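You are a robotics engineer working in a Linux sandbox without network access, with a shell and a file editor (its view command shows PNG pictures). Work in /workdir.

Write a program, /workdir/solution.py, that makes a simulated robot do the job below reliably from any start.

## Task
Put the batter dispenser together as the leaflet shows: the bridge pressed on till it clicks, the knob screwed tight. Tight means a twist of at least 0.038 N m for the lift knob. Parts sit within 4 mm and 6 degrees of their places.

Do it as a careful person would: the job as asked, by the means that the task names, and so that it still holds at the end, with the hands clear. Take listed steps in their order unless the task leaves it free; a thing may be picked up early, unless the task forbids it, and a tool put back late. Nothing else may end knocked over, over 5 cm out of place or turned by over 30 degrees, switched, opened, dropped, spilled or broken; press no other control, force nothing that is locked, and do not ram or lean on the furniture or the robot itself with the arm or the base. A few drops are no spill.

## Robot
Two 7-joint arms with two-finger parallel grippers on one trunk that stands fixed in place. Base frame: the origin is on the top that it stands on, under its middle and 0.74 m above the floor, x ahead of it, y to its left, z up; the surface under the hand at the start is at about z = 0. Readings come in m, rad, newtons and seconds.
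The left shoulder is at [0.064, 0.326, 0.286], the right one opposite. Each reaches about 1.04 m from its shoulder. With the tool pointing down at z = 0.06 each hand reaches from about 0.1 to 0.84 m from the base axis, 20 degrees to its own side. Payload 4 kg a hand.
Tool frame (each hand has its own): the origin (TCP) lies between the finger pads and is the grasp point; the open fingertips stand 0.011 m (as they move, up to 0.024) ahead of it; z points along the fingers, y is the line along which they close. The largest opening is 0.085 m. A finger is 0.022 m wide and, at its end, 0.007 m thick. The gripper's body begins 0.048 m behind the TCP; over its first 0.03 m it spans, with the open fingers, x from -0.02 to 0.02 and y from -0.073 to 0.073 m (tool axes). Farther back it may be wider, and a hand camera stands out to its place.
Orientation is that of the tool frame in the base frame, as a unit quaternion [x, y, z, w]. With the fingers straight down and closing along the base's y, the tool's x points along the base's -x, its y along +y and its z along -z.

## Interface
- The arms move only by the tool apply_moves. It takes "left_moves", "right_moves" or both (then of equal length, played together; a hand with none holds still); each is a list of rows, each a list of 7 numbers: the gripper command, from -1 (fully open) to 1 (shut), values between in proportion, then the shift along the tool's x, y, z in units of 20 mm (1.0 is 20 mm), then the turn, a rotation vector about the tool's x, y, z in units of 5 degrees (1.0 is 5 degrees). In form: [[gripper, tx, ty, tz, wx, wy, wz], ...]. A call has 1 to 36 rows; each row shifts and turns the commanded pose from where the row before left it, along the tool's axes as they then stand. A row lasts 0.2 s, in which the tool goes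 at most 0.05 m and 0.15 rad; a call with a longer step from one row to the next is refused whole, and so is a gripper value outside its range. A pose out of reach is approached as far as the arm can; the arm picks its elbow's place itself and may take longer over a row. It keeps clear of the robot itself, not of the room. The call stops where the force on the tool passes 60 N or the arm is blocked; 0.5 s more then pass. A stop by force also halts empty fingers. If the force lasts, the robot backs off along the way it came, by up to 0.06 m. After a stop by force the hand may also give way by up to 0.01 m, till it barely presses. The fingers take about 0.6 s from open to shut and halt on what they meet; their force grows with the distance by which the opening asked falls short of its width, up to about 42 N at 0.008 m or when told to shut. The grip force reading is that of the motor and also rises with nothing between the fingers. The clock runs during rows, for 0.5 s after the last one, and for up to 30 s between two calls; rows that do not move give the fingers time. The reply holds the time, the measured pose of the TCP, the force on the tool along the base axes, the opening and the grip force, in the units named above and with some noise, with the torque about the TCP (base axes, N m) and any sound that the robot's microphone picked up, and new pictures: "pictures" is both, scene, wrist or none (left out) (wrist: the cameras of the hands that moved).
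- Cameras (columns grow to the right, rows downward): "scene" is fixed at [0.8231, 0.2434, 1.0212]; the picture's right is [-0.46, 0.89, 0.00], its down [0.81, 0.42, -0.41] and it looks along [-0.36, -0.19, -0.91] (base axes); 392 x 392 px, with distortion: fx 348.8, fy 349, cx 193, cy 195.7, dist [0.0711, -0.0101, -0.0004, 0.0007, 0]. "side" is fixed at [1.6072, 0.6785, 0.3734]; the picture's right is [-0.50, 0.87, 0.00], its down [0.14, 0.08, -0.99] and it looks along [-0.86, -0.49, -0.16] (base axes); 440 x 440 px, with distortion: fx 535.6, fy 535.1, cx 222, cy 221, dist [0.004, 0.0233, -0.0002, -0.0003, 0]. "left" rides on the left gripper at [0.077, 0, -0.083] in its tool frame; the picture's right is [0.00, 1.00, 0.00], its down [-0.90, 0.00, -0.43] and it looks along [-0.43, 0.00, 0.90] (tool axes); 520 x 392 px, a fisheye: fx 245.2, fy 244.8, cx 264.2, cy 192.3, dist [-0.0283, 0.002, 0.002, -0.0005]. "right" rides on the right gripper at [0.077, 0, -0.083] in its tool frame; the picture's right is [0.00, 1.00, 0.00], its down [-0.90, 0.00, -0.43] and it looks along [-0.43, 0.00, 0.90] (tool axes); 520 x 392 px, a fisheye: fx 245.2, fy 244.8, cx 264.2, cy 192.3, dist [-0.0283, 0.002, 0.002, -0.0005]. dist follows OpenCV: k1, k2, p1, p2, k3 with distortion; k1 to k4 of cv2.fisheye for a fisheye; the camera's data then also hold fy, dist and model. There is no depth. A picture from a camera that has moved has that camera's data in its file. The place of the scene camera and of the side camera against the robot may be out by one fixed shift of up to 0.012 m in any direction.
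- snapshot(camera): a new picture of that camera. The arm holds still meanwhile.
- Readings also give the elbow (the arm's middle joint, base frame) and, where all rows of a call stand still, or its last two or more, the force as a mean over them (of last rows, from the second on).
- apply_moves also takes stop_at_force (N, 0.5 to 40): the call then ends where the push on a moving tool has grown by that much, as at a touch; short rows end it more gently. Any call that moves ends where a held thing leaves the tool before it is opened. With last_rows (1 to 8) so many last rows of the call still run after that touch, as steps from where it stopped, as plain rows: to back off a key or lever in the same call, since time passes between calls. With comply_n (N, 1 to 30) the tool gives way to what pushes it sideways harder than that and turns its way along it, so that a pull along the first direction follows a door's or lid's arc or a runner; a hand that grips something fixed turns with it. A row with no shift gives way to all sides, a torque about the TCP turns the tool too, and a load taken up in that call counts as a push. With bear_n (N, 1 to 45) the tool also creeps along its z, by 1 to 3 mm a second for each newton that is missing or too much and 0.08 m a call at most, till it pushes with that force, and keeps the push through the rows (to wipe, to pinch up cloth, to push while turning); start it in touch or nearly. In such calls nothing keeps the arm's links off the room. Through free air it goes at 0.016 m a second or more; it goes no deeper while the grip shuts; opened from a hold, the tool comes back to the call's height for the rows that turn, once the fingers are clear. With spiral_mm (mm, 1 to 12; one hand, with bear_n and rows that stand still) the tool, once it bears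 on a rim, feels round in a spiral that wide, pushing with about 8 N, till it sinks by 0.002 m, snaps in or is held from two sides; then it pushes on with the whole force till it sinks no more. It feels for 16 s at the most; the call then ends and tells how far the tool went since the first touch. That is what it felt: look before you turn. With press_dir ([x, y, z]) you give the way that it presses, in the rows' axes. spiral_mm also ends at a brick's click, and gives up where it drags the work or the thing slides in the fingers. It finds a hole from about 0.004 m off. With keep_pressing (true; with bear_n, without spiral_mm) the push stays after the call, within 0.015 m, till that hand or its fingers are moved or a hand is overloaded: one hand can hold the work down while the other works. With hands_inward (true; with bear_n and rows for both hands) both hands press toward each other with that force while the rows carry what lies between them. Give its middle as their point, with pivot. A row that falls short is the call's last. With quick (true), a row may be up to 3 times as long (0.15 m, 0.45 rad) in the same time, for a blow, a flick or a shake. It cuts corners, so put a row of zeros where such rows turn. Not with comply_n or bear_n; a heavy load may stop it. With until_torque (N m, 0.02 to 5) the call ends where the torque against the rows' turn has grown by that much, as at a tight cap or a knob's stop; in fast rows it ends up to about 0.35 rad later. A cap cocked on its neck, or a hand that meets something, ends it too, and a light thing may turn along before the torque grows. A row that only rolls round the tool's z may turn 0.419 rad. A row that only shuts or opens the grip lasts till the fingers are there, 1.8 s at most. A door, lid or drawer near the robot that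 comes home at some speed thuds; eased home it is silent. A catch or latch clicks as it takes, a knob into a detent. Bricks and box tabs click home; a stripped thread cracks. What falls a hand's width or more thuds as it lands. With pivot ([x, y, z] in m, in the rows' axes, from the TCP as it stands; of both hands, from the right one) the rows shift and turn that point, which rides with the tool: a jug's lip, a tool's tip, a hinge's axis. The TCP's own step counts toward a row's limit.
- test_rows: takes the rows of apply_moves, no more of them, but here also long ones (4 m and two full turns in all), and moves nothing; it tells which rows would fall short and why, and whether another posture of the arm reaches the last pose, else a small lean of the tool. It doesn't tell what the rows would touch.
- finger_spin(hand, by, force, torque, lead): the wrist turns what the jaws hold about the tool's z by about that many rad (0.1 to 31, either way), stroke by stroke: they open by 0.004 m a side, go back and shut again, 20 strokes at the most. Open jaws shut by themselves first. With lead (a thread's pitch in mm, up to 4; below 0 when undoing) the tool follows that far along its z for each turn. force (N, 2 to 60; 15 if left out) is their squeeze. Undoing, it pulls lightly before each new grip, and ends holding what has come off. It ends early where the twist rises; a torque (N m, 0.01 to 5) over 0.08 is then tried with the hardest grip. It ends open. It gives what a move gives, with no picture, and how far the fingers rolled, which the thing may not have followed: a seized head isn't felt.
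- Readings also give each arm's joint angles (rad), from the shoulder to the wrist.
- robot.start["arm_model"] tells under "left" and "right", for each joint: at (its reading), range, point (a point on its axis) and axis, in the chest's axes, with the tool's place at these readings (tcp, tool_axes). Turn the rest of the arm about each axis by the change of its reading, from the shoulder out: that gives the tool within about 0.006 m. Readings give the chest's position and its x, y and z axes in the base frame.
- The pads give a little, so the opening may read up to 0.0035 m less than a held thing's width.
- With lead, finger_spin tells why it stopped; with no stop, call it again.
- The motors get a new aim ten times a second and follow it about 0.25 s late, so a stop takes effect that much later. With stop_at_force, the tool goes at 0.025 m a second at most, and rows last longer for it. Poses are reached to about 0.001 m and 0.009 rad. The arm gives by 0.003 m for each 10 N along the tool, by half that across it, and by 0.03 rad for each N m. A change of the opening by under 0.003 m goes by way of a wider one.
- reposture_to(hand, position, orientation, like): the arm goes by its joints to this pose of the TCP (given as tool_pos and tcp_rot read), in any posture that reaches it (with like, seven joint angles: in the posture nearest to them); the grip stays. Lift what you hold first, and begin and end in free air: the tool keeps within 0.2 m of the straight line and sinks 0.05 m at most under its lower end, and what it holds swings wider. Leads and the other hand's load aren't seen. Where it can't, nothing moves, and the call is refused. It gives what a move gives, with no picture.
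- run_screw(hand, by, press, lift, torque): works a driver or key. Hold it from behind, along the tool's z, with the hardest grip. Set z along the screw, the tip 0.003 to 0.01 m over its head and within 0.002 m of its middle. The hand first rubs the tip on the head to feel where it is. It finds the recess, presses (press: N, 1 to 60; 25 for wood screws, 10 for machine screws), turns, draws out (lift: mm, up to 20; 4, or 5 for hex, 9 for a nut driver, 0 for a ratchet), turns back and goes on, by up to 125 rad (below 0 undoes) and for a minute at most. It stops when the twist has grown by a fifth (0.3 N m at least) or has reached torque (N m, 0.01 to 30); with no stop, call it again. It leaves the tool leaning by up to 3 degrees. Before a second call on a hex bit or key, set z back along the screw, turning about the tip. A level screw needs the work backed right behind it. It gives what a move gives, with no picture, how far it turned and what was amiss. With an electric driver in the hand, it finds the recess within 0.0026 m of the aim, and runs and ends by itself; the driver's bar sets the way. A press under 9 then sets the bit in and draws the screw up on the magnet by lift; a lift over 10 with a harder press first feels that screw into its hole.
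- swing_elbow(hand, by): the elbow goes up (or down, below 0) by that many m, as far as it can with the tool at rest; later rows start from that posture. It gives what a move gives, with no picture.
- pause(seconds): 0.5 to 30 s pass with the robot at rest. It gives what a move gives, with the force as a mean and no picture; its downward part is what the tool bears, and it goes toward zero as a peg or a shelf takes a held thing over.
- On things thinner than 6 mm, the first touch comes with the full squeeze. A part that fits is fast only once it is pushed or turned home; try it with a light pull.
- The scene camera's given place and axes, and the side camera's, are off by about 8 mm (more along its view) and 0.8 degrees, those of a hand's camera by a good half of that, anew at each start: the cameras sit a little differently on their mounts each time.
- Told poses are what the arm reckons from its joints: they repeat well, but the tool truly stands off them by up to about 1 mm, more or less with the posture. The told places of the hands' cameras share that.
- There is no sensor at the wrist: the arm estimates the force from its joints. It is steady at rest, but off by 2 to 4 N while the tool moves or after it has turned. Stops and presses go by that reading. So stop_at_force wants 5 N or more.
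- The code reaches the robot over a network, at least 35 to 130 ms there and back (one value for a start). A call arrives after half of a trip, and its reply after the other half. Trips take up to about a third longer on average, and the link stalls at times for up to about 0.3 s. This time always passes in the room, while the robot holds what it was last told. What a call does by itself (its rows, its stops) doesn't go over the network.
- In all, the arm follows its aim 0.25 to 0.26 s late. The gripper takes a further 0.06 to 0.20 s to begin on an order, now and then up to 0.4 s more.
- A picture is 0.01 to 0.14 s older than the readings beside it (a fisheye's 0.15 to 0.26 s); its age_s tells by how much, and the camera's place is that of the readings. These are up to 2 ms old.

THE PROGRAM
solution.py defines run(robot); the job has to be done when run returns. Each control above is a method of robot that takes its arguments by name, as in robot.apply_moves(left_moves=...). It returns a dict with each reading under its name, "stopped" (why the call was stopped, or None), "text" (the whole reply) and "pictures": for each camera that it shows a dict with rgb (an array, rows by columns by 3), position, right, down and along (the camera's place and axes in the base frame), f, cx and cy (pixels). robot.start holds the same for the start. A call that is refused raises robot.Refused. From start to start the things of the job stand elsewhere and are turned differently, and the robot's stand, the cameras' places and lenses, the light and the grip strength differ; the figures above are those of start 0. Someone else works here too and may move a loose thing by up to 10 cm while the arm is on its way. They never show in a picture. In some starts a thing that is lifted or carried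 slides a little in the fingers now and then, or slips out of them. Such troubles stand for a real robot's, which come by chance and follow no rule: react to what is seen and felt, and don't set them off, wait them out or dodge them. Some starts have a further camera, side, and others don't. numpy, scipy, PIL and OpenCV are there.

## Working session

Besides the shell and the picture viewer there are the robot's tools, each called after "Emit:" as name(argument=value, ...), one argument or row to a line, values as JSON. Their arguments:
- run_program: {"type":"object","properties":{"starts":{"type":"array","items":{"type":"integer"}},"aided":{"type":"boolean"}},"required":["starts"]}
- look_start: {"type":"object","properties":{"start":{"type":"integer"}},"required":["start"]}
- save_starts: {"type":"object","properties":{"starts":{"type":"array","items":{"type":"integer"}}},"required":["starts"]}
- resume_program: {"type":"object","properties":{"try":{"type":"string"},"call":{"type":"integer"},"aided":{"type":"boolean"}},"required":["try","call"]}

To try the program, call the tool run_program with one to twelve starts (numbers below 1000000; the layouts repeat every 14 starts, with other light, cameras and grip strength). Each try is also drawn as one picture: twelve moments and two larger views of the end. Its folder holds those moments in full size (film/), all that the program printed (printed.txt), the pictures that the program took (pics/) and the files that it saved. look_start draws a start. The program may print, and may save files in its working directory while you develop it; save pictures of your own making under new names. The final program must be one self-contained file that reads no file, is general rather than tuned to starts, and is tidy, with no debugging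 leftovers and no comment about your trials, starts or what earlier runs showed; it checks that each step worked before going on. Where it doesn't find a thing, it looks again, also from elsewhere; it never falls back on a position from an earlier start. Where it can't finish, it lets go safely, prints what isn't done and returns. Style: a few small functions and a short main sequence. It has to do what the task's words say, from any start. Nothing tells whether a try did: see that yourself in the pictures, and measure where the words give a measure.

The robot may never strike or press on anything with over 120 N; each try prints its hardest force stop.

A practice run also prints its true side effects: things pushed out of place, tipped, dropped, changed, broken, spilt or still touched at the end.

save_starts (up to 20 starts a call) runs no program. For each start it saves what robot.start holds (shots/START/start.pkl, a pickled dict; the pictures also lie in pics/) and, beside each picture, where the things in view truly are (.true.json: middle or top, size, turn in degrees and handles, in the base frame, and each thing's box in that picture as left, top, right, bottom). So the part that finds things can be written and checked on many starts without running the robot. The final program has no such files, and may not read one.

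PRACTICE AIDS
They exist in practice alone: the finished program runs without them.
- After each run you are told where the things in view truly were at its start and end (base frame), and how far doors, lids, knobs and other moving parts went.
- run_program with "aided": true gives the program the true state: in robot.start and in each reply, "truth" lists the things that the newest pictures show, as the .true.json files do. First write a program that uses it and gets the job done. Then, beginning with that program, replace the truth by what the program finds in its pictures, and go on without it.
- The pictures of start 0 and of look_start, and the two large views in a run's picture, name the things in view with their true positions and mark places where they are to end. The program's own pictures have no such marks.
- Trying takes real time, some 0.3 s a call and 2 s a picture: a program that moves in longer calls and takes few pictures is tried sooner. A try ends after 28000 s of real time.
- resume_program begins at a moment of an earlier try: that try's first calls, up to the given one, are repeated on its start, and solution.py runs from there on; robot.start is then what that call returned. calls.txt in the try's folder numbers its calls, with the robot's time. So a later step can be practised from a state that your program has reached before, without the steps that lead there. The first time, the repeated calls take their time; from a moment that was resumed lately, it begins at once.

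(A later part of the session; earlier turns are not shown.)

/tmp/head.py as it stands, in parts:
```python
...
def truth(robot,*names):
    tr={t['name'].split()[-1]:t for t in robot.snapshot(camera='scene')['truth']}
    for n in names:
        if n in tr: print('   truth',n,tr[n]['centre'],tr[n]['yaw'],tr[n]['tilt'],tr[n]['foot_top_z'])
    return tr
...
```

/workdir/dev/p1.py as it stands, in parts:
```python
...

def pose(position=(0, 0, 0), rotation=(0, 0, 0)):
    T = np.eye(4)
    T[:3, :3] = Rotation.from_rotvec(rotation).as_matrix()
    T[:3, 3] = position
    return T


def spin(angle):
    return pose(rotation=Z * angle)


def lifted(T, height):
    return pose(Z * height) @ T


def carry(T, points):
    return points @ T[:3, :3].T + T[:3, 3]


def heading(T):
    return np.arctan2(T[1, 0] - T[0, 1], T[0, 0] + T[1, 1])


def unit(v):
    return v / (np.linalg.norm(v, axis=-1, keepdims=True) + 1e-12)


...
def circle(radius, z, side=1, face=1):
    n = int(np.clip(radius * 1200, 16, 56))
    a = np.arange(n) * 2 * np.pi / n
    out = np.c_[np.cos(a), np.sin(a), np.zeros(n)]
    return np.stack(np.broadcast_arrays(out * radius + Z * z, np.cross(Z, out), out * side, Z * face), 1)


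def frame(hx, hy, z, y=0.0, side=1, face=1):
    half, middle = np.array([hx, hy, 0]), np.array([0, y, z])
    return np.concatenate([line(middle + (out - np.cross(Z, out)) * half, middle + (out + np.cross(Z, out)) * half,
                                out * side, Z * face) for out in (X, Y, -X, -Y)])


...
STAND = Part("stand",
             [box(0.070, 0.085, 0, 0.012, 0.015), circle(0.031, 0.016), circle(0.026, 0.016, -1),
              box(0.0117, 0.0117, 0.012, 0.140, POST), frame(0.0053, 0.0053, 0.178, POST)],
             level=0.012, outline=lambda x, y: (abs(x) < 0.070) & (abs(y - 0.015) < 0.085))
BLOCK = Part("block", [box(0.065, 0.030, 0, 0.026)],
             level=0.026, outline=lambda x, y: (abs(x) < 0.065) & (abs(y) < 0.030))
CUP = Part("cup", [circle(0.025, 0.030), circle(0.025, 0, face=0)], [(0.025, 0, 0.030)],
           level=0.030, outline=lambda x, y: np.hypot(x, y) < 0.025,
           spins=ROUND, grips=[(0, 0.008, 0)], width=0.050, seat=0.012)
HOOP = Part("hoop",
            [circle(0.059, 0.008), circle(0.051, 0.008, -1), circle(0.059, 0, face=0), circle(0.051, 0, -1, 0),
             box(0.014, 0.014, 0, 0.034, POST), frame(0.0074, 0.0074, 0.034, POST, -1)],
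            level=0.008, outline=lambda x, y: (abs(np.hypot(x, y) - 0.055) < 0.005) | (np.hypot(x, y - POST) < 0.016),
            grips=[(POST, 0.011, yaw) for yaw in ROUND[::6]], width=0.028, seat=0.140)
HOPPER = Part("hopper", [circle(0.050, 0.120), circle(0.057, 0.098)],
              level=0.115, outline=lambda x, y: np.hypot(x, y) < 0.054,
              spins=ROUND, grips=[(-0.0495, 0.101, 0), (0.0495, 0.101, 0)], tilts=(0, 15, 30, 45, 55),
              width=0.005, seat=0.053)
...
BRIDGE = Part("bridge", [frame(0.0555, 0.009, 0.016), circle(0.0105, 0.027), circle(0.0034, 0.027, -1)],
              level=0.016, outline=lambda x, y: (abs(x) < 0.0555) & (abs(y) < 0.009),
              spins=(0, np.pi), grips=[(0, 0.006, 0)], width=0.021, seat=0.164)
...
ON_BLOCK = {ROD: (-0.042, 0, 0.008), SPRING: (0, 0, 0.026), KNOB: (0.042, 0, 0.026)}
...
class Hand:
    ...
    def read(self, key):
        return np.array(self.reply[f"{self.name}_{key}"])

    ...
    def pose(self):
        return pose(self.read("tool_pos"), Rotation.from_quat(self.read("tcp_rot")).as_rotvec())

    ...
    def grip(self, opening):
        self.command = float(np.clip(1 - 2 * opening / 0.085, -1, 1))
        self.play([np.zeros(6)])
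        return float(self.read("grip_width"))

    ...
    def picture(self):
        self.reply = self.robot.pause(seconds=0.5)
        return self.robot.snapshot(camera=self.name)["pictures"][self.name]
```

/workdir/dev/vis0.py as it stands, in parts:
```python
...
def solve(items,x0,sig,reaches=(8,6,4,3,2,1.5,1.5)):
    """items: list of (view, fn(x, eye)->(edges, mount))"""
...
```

View /tmp/m1.png

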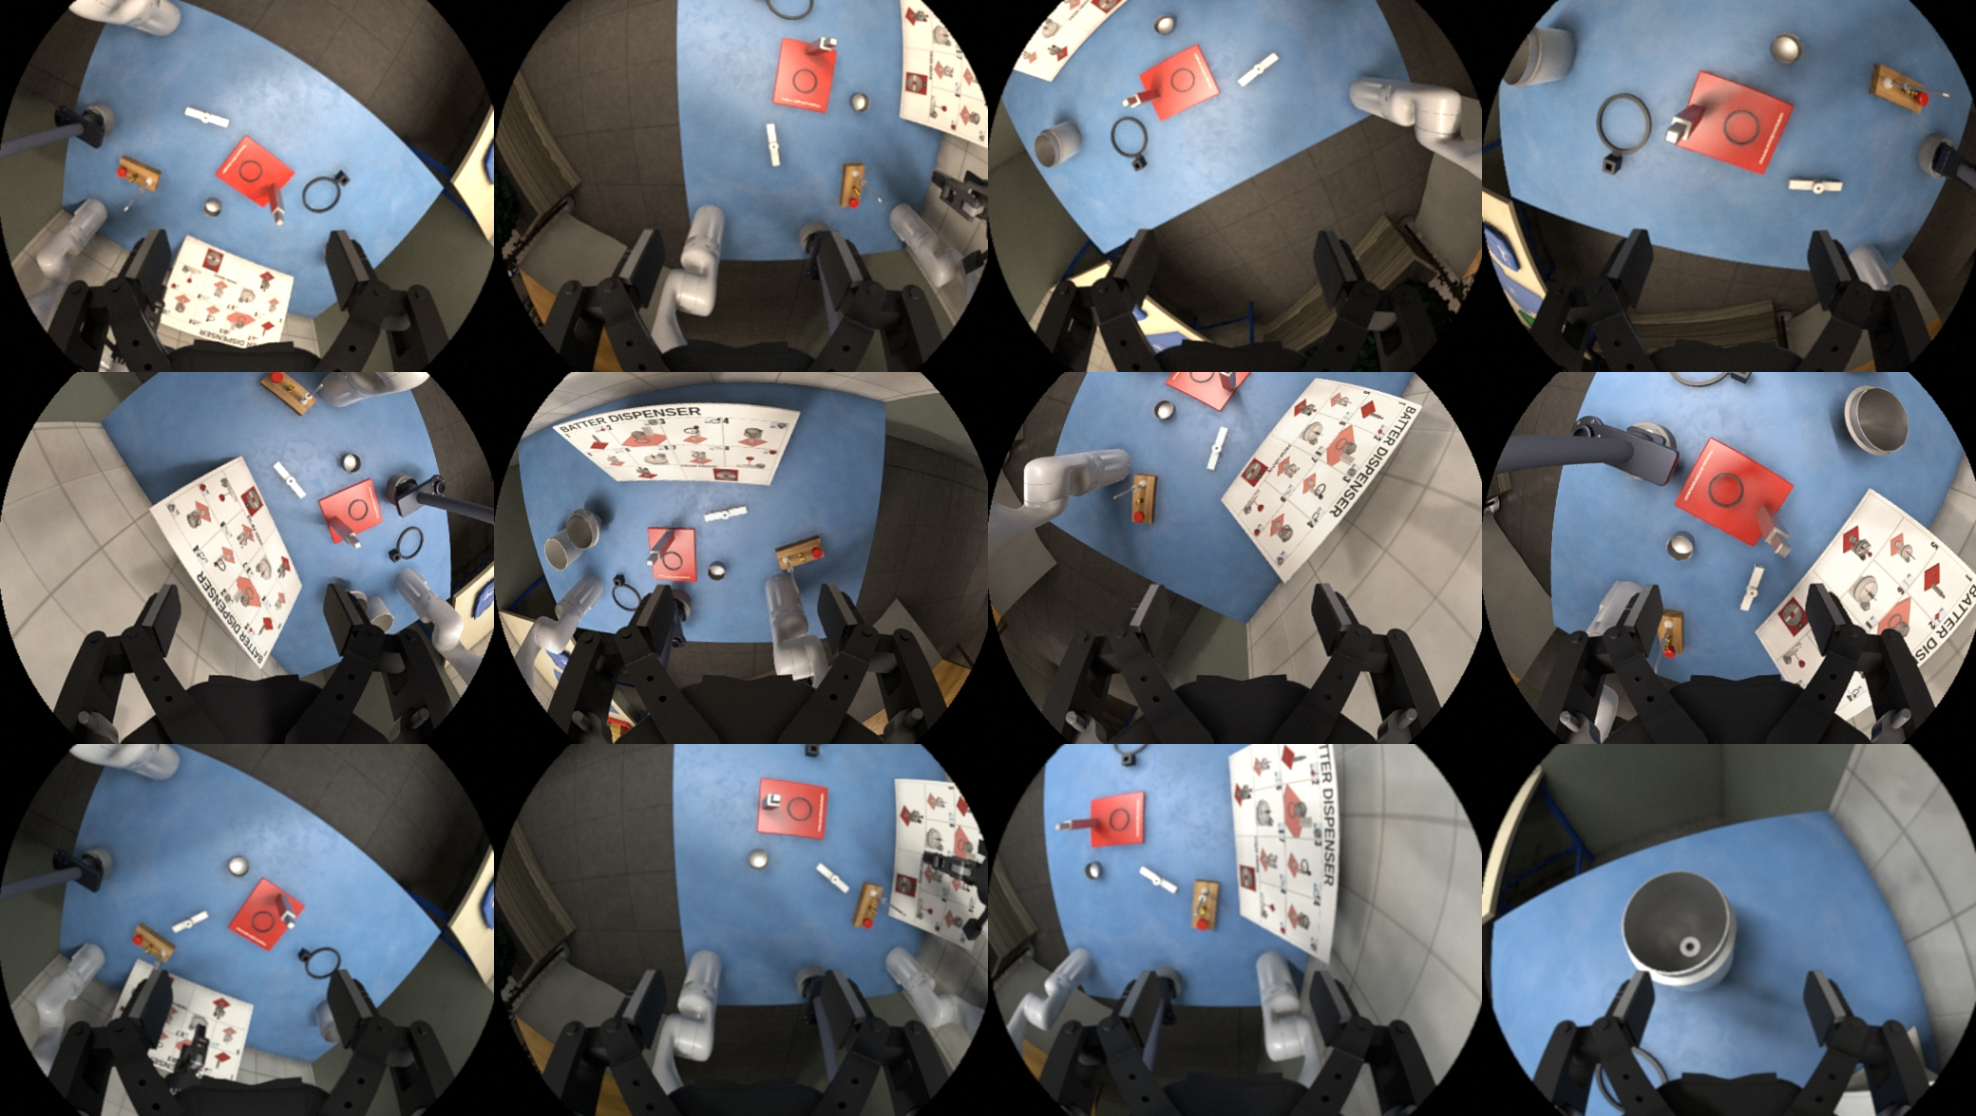

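```bash
cd /workdir/dev && cat > p2.py <<'EOF'


# ------------------------------------------------------------------ vision

def sample(image, pixels, outside=0.0):
    pixels = pixels.astype(np.float32)
    return cv2.remap(image, pixels[..., 0], pixels[..., 1], cv2.INTER_LINEAR, borderValue=(outside,) * 3)


def chroma(image):
    return image / (image.sum(-1, keepdims=True) + 1e-3) - 1 / 3


class View:
    """One picture of a hand camera, with a mask of the pixels that the hand does not cover."""

    def __init__(self, hand, picture):
        self.hand, self.lens, self.tool = hand, picture, hand.pose
        axes = np.array([picture["right"], picture["down"], picture["along"]]).T
        self.told = pose(picture["position"], Rotation.from_matrix(axes).as_rotvec())
        self.image = cv2.GaussianBlur(picture["rgb"].astype(np.float32), (0, 0), 0.7)
        rows, columns = np.indices(self.image.shape[:2])
        self.clear = np.uint8((np.hypot(columns - picture["cx"], rows - picture["cy"]) < 0.98 * picture["f"]))
        self.clear[:3] = self.clear[-3:] = 0
        self.grain = 2 + 2 * np.median(np.linalg.norm(np.diff(self.image, axis=1), axis=2)[self.clear[:, 1:] > 0])
        y = hand.read("grip_width") / 2
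        for side in (-1, 1):
            for corners in ([(y, 0.024), (y + 0.008, 0.024), (y, -0.020), (y + 0.016, -0.020)],
                            [(y, -0.016), (y + 0.022, -0.012), (0.005, -0.055), (0.075, -0.055)],
                            [(0, -0.045), (0.075, -0.055), (0, -0.080), (0.075, -0.080)]):
                points = [(x * (0.012 if z > -0.03 else 0.022), side * v, z) for v, z in corners for x in (-1, 1)]
                self.clear = self.without(carry(self.tool, np.array(points)), self.clear)

    def camera(self, change=np.zeros(6)):
        mount = self.hand.mount + change
        return self.told @ pose(mount[:3], mount[3:])

    def project(self, points, camera=None):
        camera = self.camera() if camera is None else camera
        p = (points - camera[:3, 3]) @ camera[:3, :3]
        angle = np.arctan2(np.hypot(p[..., 0], p[..., 1]), p[..., 2])
        radius = angle * np.polyval([*self.lens["dist"][::-1], 1], angle ** 2)
        return unit(p[..., :2]) * radius[..., None] * [self.lens["f"], self.lens["fy"]] + [self.lens["cx"], self.lens["cy"]]

    def without(self, points, mask):
        """The mask less what a body with these corner points covers."""
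        hull = cv2.convexHull(np.int32(self.project(points).round()))
        return cv2.polylines(cv2.fillConvexPoly(mask.copy(), hull, 0), [hull], True, 0, 3)

    def slopes(self, pixels, normals, offsets):
        """How steeply the colour changes across each edge sample, at these offsets from it."""
        spots = pixels[:, None] + offsets[:, None] * normals[:, None]
        step = 0.5 * normals[:, None]
        return np.linalg.norm(sample(self.image, spots + step) - sample(self.image, spots - step), axis=2) / self.grain


def ground(middle, half, step):
    return np.stack(np.meshgrid(*(c + np.arange(-half, half + step / 2, step) for c in middle[:2]), [0.0], indexing="ij"), -1)[:, :, 0]


def top_view(views, grid):
    """For each view: the chroma at the grid's points, and how well the view shows them."""
    colours, weights = [], []
    for view in views:
        pixels, sight = view.project(grid), view.camera()[:3, 3] - grid
        colours.append(chroma(sample(view.image, pixels)))
        weights.append(sample(view.clear, pixels) * np.maximum(sight[..., 2], 0) / np.linalg.norm(sight, axis=-1) ** 2)
    return np.array(colours), np.array(weights)


def bare_colour(views):
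    """The chroma of the table, which fills most of the space in front of the robot."""
    colours, weights = top_view(views, ground([0.3, 0], 0.25, 0.01))
    return np.median(colours[weights > 0], axis=0)


def cover(views, grid, table):
    """For each view: how unlike the bare table the grid's points look (0 to 1), and the weight of that."""
    colours, weights = top_view(views, grid)
    return np.clip(np.linalg.norm(colours - table, axis=-1) / np.linalg.norm(table) / 0.4 - 0.75, 0, 1), weights


def outlines(part, views, table, middle, half, count):
    """The poses at which the part's outline best matches what covers the table, best first."""
    step = 0.004
    grid = ground(middle, half + 0.12, step) + Z * part.level
    covered, weights = cover(views, grid, table)
    covered = np.float32(((covered * weights).sum(0) + 0.05) / (weights.sum(0) + 0.1))
    patch = ground([0, 0], 0.152, step)
    yaws = np.arange(0, 2 * np.pi, np.pi / 24 if len(part.spins) < 3 else 7)
    scores = []
    for yaw in yaws:
        inside = np.float32(part.outline(*np.moveaxis(carry(spin(-yaw), patch), -1, 0)[:2]))
        around = cv2.dilate(inside, cv2.getStructuringElement(cv2.MORPH_ELLIPSE, (9, 9))) - inside
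        scores.append(cv2.filter2D(covered, -1, inside / inside.sum() - around / around.sum()))
    best, turn = np.max(scores, 0), np.argmax(scores, 0)
    best[abs(grid - middle)[..., :2].max(-1) > half] = -1
    found = []
    for _ in range(count):
        cell = np.unravel_index(best.argmax(), best.shape)
        found.append((best[cell], pose(grid[cell] * [1, 1, 0], Z * yaws[turn[cell]])))
        best[np.linalg.norm(grid - grid[cell], axis=-1) < 0.05] = -1
    return found


def trace(view, layers, T, spread, mask):
    """The visible edge samples of layered parts at pose T: pixels, normals, and the pixel shift per unknown."""
    camera, rows = view.camera(), []
    for part, place in layers[::-1]:
        eye = carry(np.linalg.inv(T @ place), camera[:3, 3])
        edges = part.edges(eye)
        facing = np.einsum("nij,nj->ni", edges[:, 2:], unit(eye - edges[:, 0])).max(1) > 0.03
        points = carry(place, edges[:, 0])
        shown = facing & (sample(mask, view.project(carry(T, points))[None])[0] > 0)
        rows.append(np.stack([points, points + 1e-4 * edges[:, 1] @ place[:3, :3].T], 1)[shown])
        mask = view.without(carry(T, points), mask)
    points = np.concatenate(rows)
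    pixels, ahead = np.moveaxis(view.project(carry(T, points)), 1, 0)
    normals = unit(ahead - pixels)[:, ::-1] * [1, -1]
    shifts = [view.project(carry(T @ pose(d[:3], d[3:6]), points[:, 0]), view.camera(d[6:])) - pixels
              for d in 1e-3 * np.diag(spread)[spread > 0]]
    return pixels, normals, 1e3 * np.einsum("knj,nj->nk", shifts, normals)


def fit(views, layers, T, spread, carried=False):
    """Moves a pose till the parts' edges lie on those of the pictures.

    spread tells how far off it may be: shift and turn in its own axes, then (to calibrate) those of the
    camera. A carried pose is one in the tool frame. Gives the pose and the share of edges that were found.
    """
    spread = np.pad(np.array(spread, float), (0, 12 - len(spread)))
    total, random = np.zeros(np.count_nonzero(spread)), np.random.default_rng(0)
    for stage, reach in enumerate((16, 8, 2.5, 2, 1.5, 1.5)):
        offsets = np.arange(-reach, reach + 0.1, 0.5)
        slopes, shifts = [], []
        for view in views:
            pixels, normals, shift = trace(view, layers, view.tool @ T if carried else T, spread,
                                           view.clear if carried else view.free)
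            if len(pixels):
                slopes.append(view.slopes(pixels, normals, offsets))
                shifts.append(shift)
        if sum(map(len, slopes)) < 12:
            return T, 0.0
        slopes, shifts = np.concatenate(slopes), np.concatenate(shifts)
        if stage < 2:
            step = best_trial(slopes, shifts, total, 0.3 ** stage, random)
        else:
            step, share = least_squares(slopes, shifts, total, offsets)
        total += step
        change = np.zeros(12)
        change[spread > 0] = step * spread[spread > 0]
        T = T @ pose(change[:3], change[3:6])
        views[0].hand.mount += change[6:]
    return T, share


def best_trial(slopes, shifts, total, width, random):
    """The step, out of ever narrower random draws, that puts the most edge under the samples."""
    strength = np.float32(slopes ** 2 / (slopes ** 2 + 4))
    best, scatter = np.zeros(len(total)), width * np.eye(len(total))
    for blur in (2.5, 1.5, 1):
        soft = cv2.GaussianBlur(strength, (0, 1), blur)
        trials = best + np.r_[[0 * best], random.normal(size=(1500, len(best))) @ scatter]
        columns = np.clip(2 * trials @ shifts.T + slopes.shape[1] / 2, 0, slopes.shape[1] - 1).astype(int)
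        merit = soft[np.arange(len(soft)), columns].mean(1) - 0.004 * ((total + trials) ** 2).sum(1)
        ranked = trials[np.argsort(-merit)]
        best, scatter = ranked[0], np.linalg.cholesky(np.cov(ranked[:60].T) + 1e-6 * np.eye(len(best))).T
    return best


def least_squares(slopes, shifts, total, offsets):
    """The step that draws each sample to its nearest edge, and the share of samples that lie on one."""
    before, here, after = slopes[:, :-2], slopes[:, 1:-1], slopes[:, 2:]
    places = offsets[1:-1] + 0.25 * (before - after) / np.minimum(before - 2 * here + after, -1e-6)
    weights = ((here >= before) & (here > after)) * np.clip(here - 0.7, 0, 2) / 2 / (1 + (2.5 * places / offsets[-1]) ** 2)
    nearest = np.arange(len(slopes)), weights.argmax(1)
    weight, place = weights[nearest], places[nearest]
    step = np.linalg.solve(shifts.T @ (shifts * weight[:, None]) + np.eye(len(total)), shifts.T @ (weight * place) - total)
    return step, float(np.mean(weight > 0.1))
EOF
sed -i 's/^        y = hand.read("grip_width") \/ 2$/        y = hand.read("grip_width") \/ 2/' p2.py
python - <<'EOF'
s=open('p2.py').read()
s=s.replace("""self.clear = self.without(carry(self.tool, np.array(points)), self.clear)
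""","""self.clear = self.without(carry(self.tool, np.array(points)), self.clear)
        self.free = self.clear        # less what the hand holds
""")
open('p2.py','w').write(s)
EOF
cat > off.py <<'EOF'
"""offline helpers"""
import sys,pickle,glob,time,os
import numpy as np
src=''.join(open('/workdir/dev/'+f).read() for f in ('p1.py','p2.py','p3.py') if os.path.exists('/workdir/dev/'+f))
open('/tmp/sol_mod.py','w').write(src); sys.path.insert(0,'/tmp'); sys.dont_write_bytecode=True
from sol_mod import *
np.set_printoptions(precision=4,suppress=True,linewidth=170)
class _R: start={}
def load(run):
    log=pickle.load(open(glob.glob(f'/workdir/runs/{run}*/log.pkl')[0],'rb'))
    hands={n:Hand(_R,n) for n in('left','right')}; V=[]
    for l in log:
        h=hands[l[1]]; h.reply=l[3]; v=View(h,l[2]); v.tag=l[0]; v.truth=l[4]; v.extra=l[5:] ; V.append(v)
    return hands,V
def tp(v,n):
    t=v.truth[n]
    return pose([*t['centre'][:2],t['foot_top_z'][0]],Z*np.radians(t['yaw']))@pose(Y*dict(stand=-.015,hoop=-.0175).get(n,0))
def err(T,U,part=None):
    a=np.degrees(heading(T)-heading(U)); m=360/(len(part.spins) if part else 1)
    return '(%.1f %.1f %.1f %s)'%(*(1000*(T-U)[:3,3]),'%.1fd'%((a+m/2)%m-m/2) if m>100 else '')
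def overlay(v,layers,T,scale=3,pad=25,mask=None,size=None):
    px,n,_=trace(v,layers,T,np.r_[1e-3,np.zeros(11)],v.clear if mask is None else mask)
    im=(255*(v.lens['rgb']/255)**.75).astype(np.uint8)
    if not len(px): px=np.array([[260,200.]])
    lo=np.maximum(px.min(0)-pad,0).astype(int); hi=(px.max(0)+pad).astype(int)
    if size:
        c=(lo+hi)//2; r=max(hi-lo)//2; lo=c-r; hi=c+r; scale=size/(2*r)
    M=np.array([[scale,0,(.5-lo[0])*scale-.5],[0,scale,(.5-lo[1])*scale-.5]])
    im=cv2.warpAffine(im,M,(size,size) if size else tuple(int(k) for k in (hi-lo)*scale),flags=cv2.INTER_CUBIC)
    for u in px@M[:,:2].T+M[:,2]: cv2.circle(im,(int(u[0]*16),int(u[1]*16)),18,(0,255,0),-1,cv2.LINE_AA,4)
    return im
def show(ims,c=4,f='/tmp/m1.png'):
    h=max(i.shape[0] for i in ims); w=max(i.shape[1] for i in ims)
    ims=[np.pad(i,((0,h-i.shape[0]),(0,w-i.shape[1]),(0,0))) for i in ims]
    while len(ims)%c: ims.append(ims[0]*0)
    cv2.imwrite(f,np.vstack([np.hstack(ims[i:i+c]) for i in range(0,len(ims),c)])[...,::-1])
I4=np.eye(4)
EOF
cat > t1.py <<'EOF'
from off import *
mounts={}
for s in (0,1,2,3,5,7,9,10,11,12):
    t0=time.time(); hands,V=load(f'014_start{s}/'); sv=[v for v in V if v.tag=='survey']; table=bare_colour(sv)
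    c=outlines(STAND,sv,table,[.45,0,0],.6,2); out=f'{s} grain {sv[0].grain:.1f} {sv[3].grain:.1f} '+' '.join('%.2f'%a for a,_ in c)
    fits=[fit(sv,[(STAND,I4)],T,[.006,.006,0,0,0,.05]) for T in (c[0][1],c[0][1]@pose(Y*.03,Z*np.pi))]
    S,q=max(fits,key=lambda f:f[1]); out+=' q %.2f %.2f '%(fits[0][1],fits[1][1])+err(S,tp(V[0],'stand'))
    for h in hands.values():
        cv=[v for v in V if v.tag=='calib' and v.hand is h]
        S2,q=fit(cv,[(STAND,I4)],S,[.004,.004,0,0,0,.03]+[.004]*3+[.008]*3)
        out+=f'\n    {h.name} {q:.2f} {err(S2,tp(cv[0],"stand"))} {np.round(h.mount*1000,1)}'; mounts[s,h.name]=h.mount
    print(out,'%.1fs'%(time.time()-t0))
pickle.dump(mounts,open('/tmp/mounts.pkl','wb'))
EOF
python t1.py
```

```text
Traceback (most recent call last):
  File "/workdir/dev/t1.py", line 4, in <module>
    t0=time.time(); hands,V=load(f'014_start{s}/'); sv=[v for v in V if v.tag=='survey']; table=bare_colour(sv)
                            ~~~~^^^^^^^^^^^^^^^^^^
  File "/workdir/dev/off.py", line 10, in load
    log=pickle.load(open(glob.glob(f'/workdir/runs/{run}*/log.pkl')[0],'rb'))
                         ~~~~~~~~~~~~~~~~~~~~~~~~~~~~~~~~~~~~~~~~~~^^^
IndexError: list index out of range
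```

```bash
cd /workdir/dev && sed -i "s#{run}\*/log.pkl#{run}/log.pkl#" off.py && python t1.py
```

```text
0 grain 5.2 5.9 0.61 0.51 q 0.71 0.45 (0.2 -0.1 0.0 0.7d)
    left 0.92 (0.3 0.6 0.0 0.5d) [  2.6  -4.1  -1.7 -13.4  -6.8  -4.2]
    right 0.93 (-0.4 0.7 0.0 0.5d) [  0.9  -3.2 -10.  -10.3   6.    2. ] 1.5s
1 grain 4.5 5.7 0.69 0.59 q 0.57 0.39 (0.3 3.0 0.0 -0.2d)
    left 0.94 (-2.3 1.0 0.0 0.1d) [  1.5   5.  -10.7  -8.4  -4.5  -2.1]
    right 0.91 (-1.2 -0.7 0.0 0.3d) [ 4.1 -2.1  1.7 -6.2  8.8  2.7] 1.3s
2 grain 4.3 5.2 0.64 0.53 q 0.60 0.40 (0.9 -1.6 0.0 -0.1d)
    left 0.90 (0.4 -0.4 0.0 -0.5d) [1.4 2.8 0.8 1.6 2.9 0.3]
    right 0.94 (1.7 -1.1 0.0 -0.4d) [ 1.2  3.1 -3.2 -8.3  4.3  1.3] 1.3s
3 grain 4.8 6.3 0.62 0.57 q 0.45 0.60 (1.8 3.7 0.0 -0.5d)
    left 0.94 (0.1 -0.2 0.0 -0.1d) [-2.1 -3.3 -9.8 -4.6  1.5  1.9]
    right 0.93 (2.1 0.4 0.0 -0.0d) [ 4.8 -2.9  7.7 -7.1  2.5  0.2] 1.3s
5 grain 4.5 4.9 0.52 0.39 q 0.60 0.42 (0.3 -4.2 0.0 -0.3d)
    left 0.91 (-0.5 -0.5 0.0 0.5d) [  4.6   3.5   2.1 -15.    4.    1.4]
    right 0.93 (-0.7 -1.4 0.0 0.7d) [ 0.3 -1.8 -4.1 -6.9 -1.2  0.5] 1.5s
7 grain 5.5 5.3 0.60 0.51 q 0.59 0.46 (0.2 -1.4 0.0 0.9d)
    left 0.92 (-0.6 0.4 0.0 -0.2d) [ 1.  -0.7 -4.5  1.5  3.1 -0.4]
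    right 0.90 (-0.9 1.1 0.0 0.2d) [ 1.2  6.5 -6.4 -7.9  1.  -0.6] 1.5s
9 grain 4.9 5.0 0.52 0.41 q 0.44 0.55 (1.3 -5.1 0.0 0.3d)
    left 0.92 (0.4 0.1 0.0 0.4d) [ 4.6 -2.8  4.2 -3.1  5.5  1.1]
    right 0.93 (1.2 -1.2 0.0 0.6d) [ -1.1   2.  -12.  -15.    4.8   2.9] 1.3s
10 grain 6.3 4.9 0.69 0.57 q 0.53 0.88 (0.2 -2.0 0.0 -0.3d)
    left 0.90 (-0.6 0.0 0.0 -0.6d) [-2.7 -0.3  5.3 -0.7  0.9  0.7]
    right 0.95 (1.0 -0.2 0.0 -0.5d) [-1.2  0.  -2.2 -0.5 -0.9 -0.5] 1.4s
11 grain 4.5 4.9 0.63 0.56 q 0.32 0.51 (-3.2 -2.6 0.0 1.1d)
    left 0.90 (0.3 0.9 0.0 -0.3d) [-0.5 -1.4 -2.5 -4.  11.5  2.9]
    right 0.94 (-0.8 1.4 0.0 -0.3d) [ 1.1 -2.9 -6.   0.3 13.8  4.5] 1.4s
12 grain 5.2 5.7 0.66 0.51 q 0.40 0.47 (2.3 -0.5 0.0 5.5d)
    left 0.96 (0.0 0.5 0.0 1.0d) [ 2.3 -2.6 -3.4 -4.6 10.4 -2.1]
    right 0.96 (-0.1 1.9 0.0 0.6d) [  4.7  -5.5  -2.9 -12.3  11.6  -2.9] 1.2s
```

```bash
cd /workdir/dev && cat > t2.py <<'EOF'
from off import *
mounts=pickle.load(open('/tmp/mounts.pkl','rb')); ims=[]
for s in (0,1,2,3,5,7,9,10,11,12):
    t0=time.time(); hands,V=load(f'014_start{s}'); sv=[v for v in V if v.tag in('survey','calib')]; table=bare_colour(sv[:6])
    for h in hands.values(): h.mount=mounts[s,h.name]
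    if s in (0,1,5,9,11,12):
        g=ground([.45,0],.62,.002)+Z*.012; c,w=cover(sv,g,table); ims.append(np.uint8(255*((c*w).sum(0)+.05)/(w.sum(0)+.1))[::-1,::-1,None].repeat(3,2))
    out=str(s)
    for p in (STAND,BLOCK,CUP,HOOP,HOPPER,BRIDGE):
        U=tp(sv[-1],p.name); c=outlines(p,sv,table,[.45,0,0],.6,4)
        out+=f' | {p.name} '+' '.join(('%.2f'%a)[1:]+('*' if np.linalg.norm((T-U)[:2,3])<(.035 if p is STAND else .012) else '') for a,T in c)
    print(out)
show(ims,3)
EOF
python t2.py
```

```text
0 | stand .68* .52 .43 .40 | block .53* .46 .42 .42 | cup .83* .41 .40 .38 | hoop .48* .23 .21 .21 | hopper .44 .32 .31 .30 | bridge .73* .46 .45 .43
1 | stand .77* .56* .47 .39 | block .56* .53 .46 .46 | cup .82* .50 .42 .42 | hoop .55* .24 .23 .22 | hopper .46* .32 .31 .29 | bridge .80* .49 .48 .45
2 | stand .75* .54* .43 .43 | block .58* .51 .47 .45 | cup .91* .42 .41 .41 | hoop .42* .24 .23 .22 | hopper .55 .35 .34 .32 | bridge .79* .49 .47 .46
3 | stand .73* .56* .53* .44 | block .66* .49 .45 .45 | cup .83* .43 .40 .40 | hoop .58* .24 .24 .23 | hopper .56 .39 .32 .31 | bridge .79* .46 .46 .44
5 | stand .63* .40 .34 .28 | block .47 .40* .38 .36 | cup .48* .39 .34 .30 | hoop .22 .16 .15 .14 | hopper .32* .21 .16 .16 | bridge .45 .44* .39 .38
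7 | stand .73* .54 .53 .37 | block .60* .48 .46 .43 | cup .85* .38 .37 .36 | hoop .47* .24 .22 .21 | hopper .39* .35 .30 .30 | bridge .74* .46 .45 .44
9 | stand .62* .47* .44* .27 | block .47 .40 .37 .37* | cup .59* .38 .33 .32 | hoop .41* .22 .17 .16 | hopper .45* .45 .28 .20 | bridge .44 .42 .37 .35
10 | stand .75* .55 .44 .42 | block .63* .50 .46 .45 | cup .83* .54 .43 .41 | hoop .69* .23 .23 .22 | hopper .35 .31* .31 .30 | bridge .70* .47 .46 .45
11 | stand .76* .59* .53* .43 | block .57* .51 .46 .45 | cup .89* .41 .40 .40 | hoop .26* .25 .24 .24 | hopper .36* .33 .32 .32 | bridge .84* .46 .46 .46
12 | stand .76* .55* .51* .46 | block .60* .53 .46 .46 | cup .84* .43 .41 .40 | hoop .42* .23 .23 .23 | hopper .57 .55* .33 .33 | bridge .77* .49 .48 .46
```

View /tmp/m1.png

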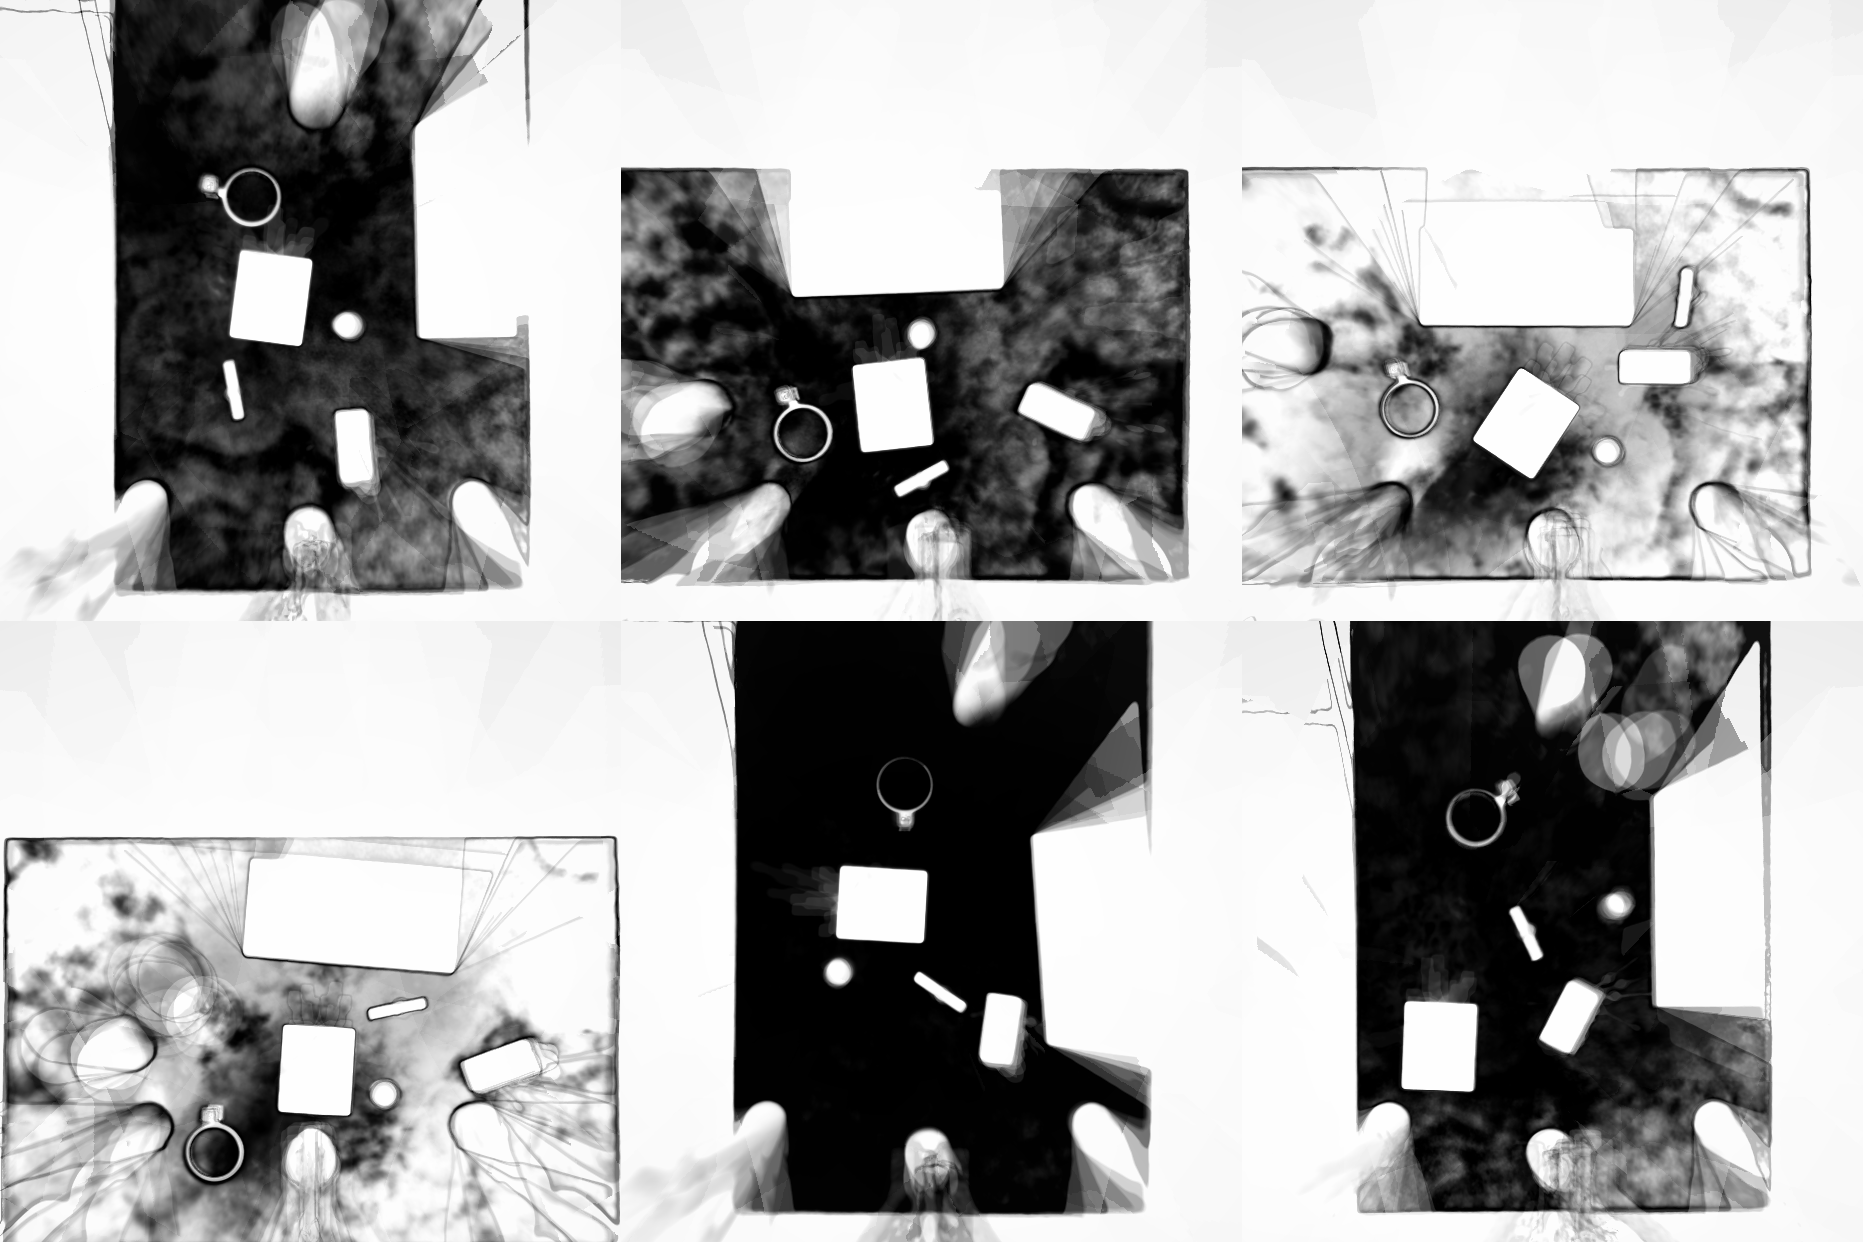

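```bash
cd /workdir/dev && python - <<'EOF'
s=open('p2.py').read()
s=s.replace('''    """The chroma of the table, which fills most of the space in front of the robot."""
    colours, weights = top_view(views, ground([0.3, 0], 0.25, 0.01))
    return np.median(colours[weights > 0], axis=0)
''','''    """The chroma of the table: the commonest tint in front of the robot that is not grey."""
    colours, weights = top_view(views, ground([0.3, 0], 0.25, 0.01))
    tints = colours[(weights > 0) & (np.linalg.norm(colours, axis=-1) > 0.04)]
    return np.median(tints[unit(tints) @ unit(np.median(tints, axis=0)) > 0.9], axis=0)
''')
s=s.replace("np.clip(np.linalg.norm(colours - table, axis=-1) / np.linalg.norm(table) / 0.4 - 0.75, 0, 1)","np.clip(2 - 2.5 * colours @ table / (table @ table), 0, 1)")
open('p2.py','w').write(s)
s=open('t2.py').read()
s=s.replace("""        out+=f' | {p.name} '+' '.join(('%.2f'%a)[1:]+('*' if np.linalg.norm((T-U)[:2,3])<(.035 if p is STAND else .012) else '') for a,T in c)""",
"""        c=[(a,*fit(sv,[(p,I4)],lifted(T,.005*(p is HOPPER)),[.006,.006,0,0,0,.06*(len(p.spins)<3)] if p is not HOPPER else [.012,.012,.004])) for a,T in c[:3]]
        out+=f' | {p.name} '+' '.join(('%.2f'%a)[2:]+'/'+('%.2f'%q)[2:]+('*' if np.linalg.norm((T-U)[:2,3])<(.035 if p is STAND else .006) else '') for a,T,q in c)""")
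open('t2.py','w').write(s)
EOF
sed -i 's/+\[.004\]\*3+/+[.004,.004,.008]+/' t1.py; python t1.py >/dev/null; time python t2.py
```

```text
0 | stand 61/53* 49/18 49/27 | block 55/94* 45/25 45/43 | cup 82/83* 43/32 39/46 | hoop 53/89* 23/16 22/18 | hopper 46/70 34/23 33/70* | bridge 71/93* 48/30 45/35
1 | stand 71/54* 55/50* 48/29 | block 54/86* 50/45 44/36 | cup 80/80* 50/46 43/42 | hoop 64/92* 23/27 23/35 | hopper 48/77* 35/22 33/78* | bridge 72/92* 48/44 46/44
2 | stand 69/49* 53/29* 49/27* | block 57/93* 50/34 46/42 | cup 82/89* 45/37 42/49 | hoop 47/86* 24/33 23/23 | hopper 53/76* 36/44 35/23 | bridge 74/93* 48/70 47/44
3 | stand 65/53* 56/30* 44/23 | block 64/92* 46/47 45/26 | cup 79/80* 46/43 42/36 | hoop 51/81* 24/21 23/21 | hopper 51/69* 38/69* 33/25 | bridge 74/94* 47/40 46/48
5 | stand 69/46* 59/24 54/26* | block 57/79* 45/38 44/25 | cup 84/79* 47/50 40/18 | hoop 57/78* 23/23 22/30 | hopper 58/76 35/27 34/23 | bridge 65/85* 46/45 41/34
7 | stand 68/91* 52/26 50/26 | block 61/90* 48/47 42/29 | cup 87/86* 41/31 41/39 | hoop 60/86* 24/36 23/20 | hopper 42/26 40/68* 36/20 | bridge 75/93* 44/69 44/39
9 | stand 71/54* 57/29* 54/29* | block 50/94* 49/44 45/43 | cup 87/90* 51/54 41/29 | hoop 67/89* 24/19 23/30 | hopper 60/78* 59/58 44/24 | bridge 75/94* 49/54 46/65
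10 | stand 66/88* 53/23 51/23 | block 64/90* 47/21 47/57 | cup 78/82* 49/58 43/43 | hoop 67/89* 24/15 22/32 | hopper 35/32 35/25 32/78* | bridge 70/42 59/93* 50/57
11 | stand 67/49* 57/30* 49/27* | block 53/86* 48/39 44/46 | cup 83/76* 45/46 41/33 | hoop 35/83* 24/17 23/35 | hopper 34/72* 33/23 32/24 | bridge 78/90* 47/34 47/27
12 | stand 70/51* 57/27* 52/28* | block 59/94* 54/42 47/68 | cup 80/87* 43/73 43/38 | hoop 53/89* 23/33 23/23 | hopper 55/59 54/79* 36/56 | bridge 72/90* 64/41 58/42
real	1m22.888s
user	1m47.603s
sys	0m5.390s
```

```bash
cd /workdir/dev && cat > t3.py <<'EOF'
from off import *
mounts=pickle.load(open('/tmp/mounts.pkl','rb')); ims=[]
for s in (0,1,2,3,5,7,9,10,11,12):
    t0=time.time(); hands,V=load(f'014_start{s}'); table=bare_colour(V[:6])
    for h in hands.values(): h.mount=mounts[s,h.name]
    out=str(s)
    for p,tag in ((CUP,'cup'),(HOOP,'hoop'),(HOPPER,'hopper'),(BLOCK,'rod'),(BRIDGE,'bridge')):
        v=[v for v in V if v.tag==tag]; U=tp(v[0],p.name)
        T,q=fit(v,[(p,I4)],U@pose([.003,-.002,0]),[.004,.004,0,0,0,.04*(len(p.spins)<3)] if p is not HOPPER else [.004,.004,.001])
        out+=f' | {p.name} {q:.2f} {err(T,U,p)}'
        if s in (2,9,12): ims.append(overlay(v[0],[(p,I4)]+([(r,pose(o)) for r,o in list(ON_BLOCK.items())[::-1]] if p is BLOCK else []),T,size=390,pad=10))
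    print(out)
show(ims,5)
EOF
python t3.py
```

```text
0 | cup 0.94 (0.8 0.2 0.0 ) | hoop 0.88 (-0.7 -0.5 0.0 0.2d) | hopper 0.73 (-1.3 2.4 -0.7 ) | block 0.93 (-0.5 0.7 0.0 -0.2d) | bridge 0.89 (-0.9 1.2 0.0 -0.2d)
1 | cup 0.93 (-0.5 -0.2 0.0 ) | hoop 0.90 (-1.3 -1.9 0.0 0.5d) | hopper 0.76 (-1.5 -0.1 -1.0 ) | block 0.97 (-2.4 0.6 0.0 -0.6d) | bridge 0.93 (-0.5 -1.7 0.0 -0.4d)
2 | cup 0.93 (0.2 -2.0 0.0 ) | hoop 0.87 (-1.2 -0.6 0.0 -0.2d) | hopper 0.78 (2.3 -0.2 1.3 ) | block 0.94 (-1.1 0.0 0.0 0.3d) | bridge 0.92 (0.7 -1.6 0.0 -0.3d)
3 | cup 0.90 (4.1 0.7 0.0 ) | hoop 0.55 (0.9 2.2 0.0 -0.9d) | hopper 0.80 (0.0 -2.2 1.0 ) | block 0.98 (1.9 0.8 0.0 -0.1d) | bridge 0.80 (0.3 -0.7 0.0 -0.5d)
5 | cup 0.93 (-0.5 -1.8 0.0 ) | hoop 0.82 (0.1 -0.2 0.0 -0.4d) | hopper 0.72 (0.6 -0.2 0.4 ) | block 0.98 (-0.8 -1.7 0.0 0.1d) | bridge 0.88 (-0.5 -0.3 0.0 0.6d)
7 | cup 0.97 (1.2 0.3 0.0 ) | hoop 0.89 (0.7 0.3 0.0 0.1d) | hopper 0.72 (1.4 -0.3 0.7 ) | block 0.96 (-0.3 0.7 0.0 0.3d) | bridge 0.89 (-0.1 -0.2 0.0 -0.1d)
9 | cup 0.82 (1.0 0.5 0.0 ) | hoop 0.98 (-0.5 -2.1 0.0 0.2d) | hopper 0.75 (-0.7 -1.0 -0.8 ) | block 1.00 (0.7 0.8 0.0 0.6d) | bridge 0.89 (0.0 -0.2 0.0 0.6d)
10 | cup 0.90 (0.2 -0.5 0.0 ) | hoop 0.84 (-0.9 0.6 0.0 -0.5d) | hopper 0.72 (-2.1 -0.4 -0.7 ) | block 0.95 (-0.1 0.3 0.0 -0.2d) | bridge 0.91 (1.0 -0.6 0.0 -0.5d)
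11 | cup 0.88 (-2.6 0.2 0.0 ) | hoop 0.66 (2.2 -0.5 0.0 -0.2d) | hopper 0.75 (-2.9 0.8 1.9 ) | block 0.94 (0.7 1.1 0.0 0.3d) | bridge 0.82 (0.4 0.0 0.0 -0.5d)
12 | cup 0.77 (1.9 0.7 0.0 ) | hoop 0.96 (-1.1 -0.5 0.0 0.6d) | hopper 0.71 (0.3 -0.6 0.4 ) | block 0.98 (0.2 1.3 0.0 0.6d) | bridge 0.89 (0.0 1.2 0.0 0.0d)
```

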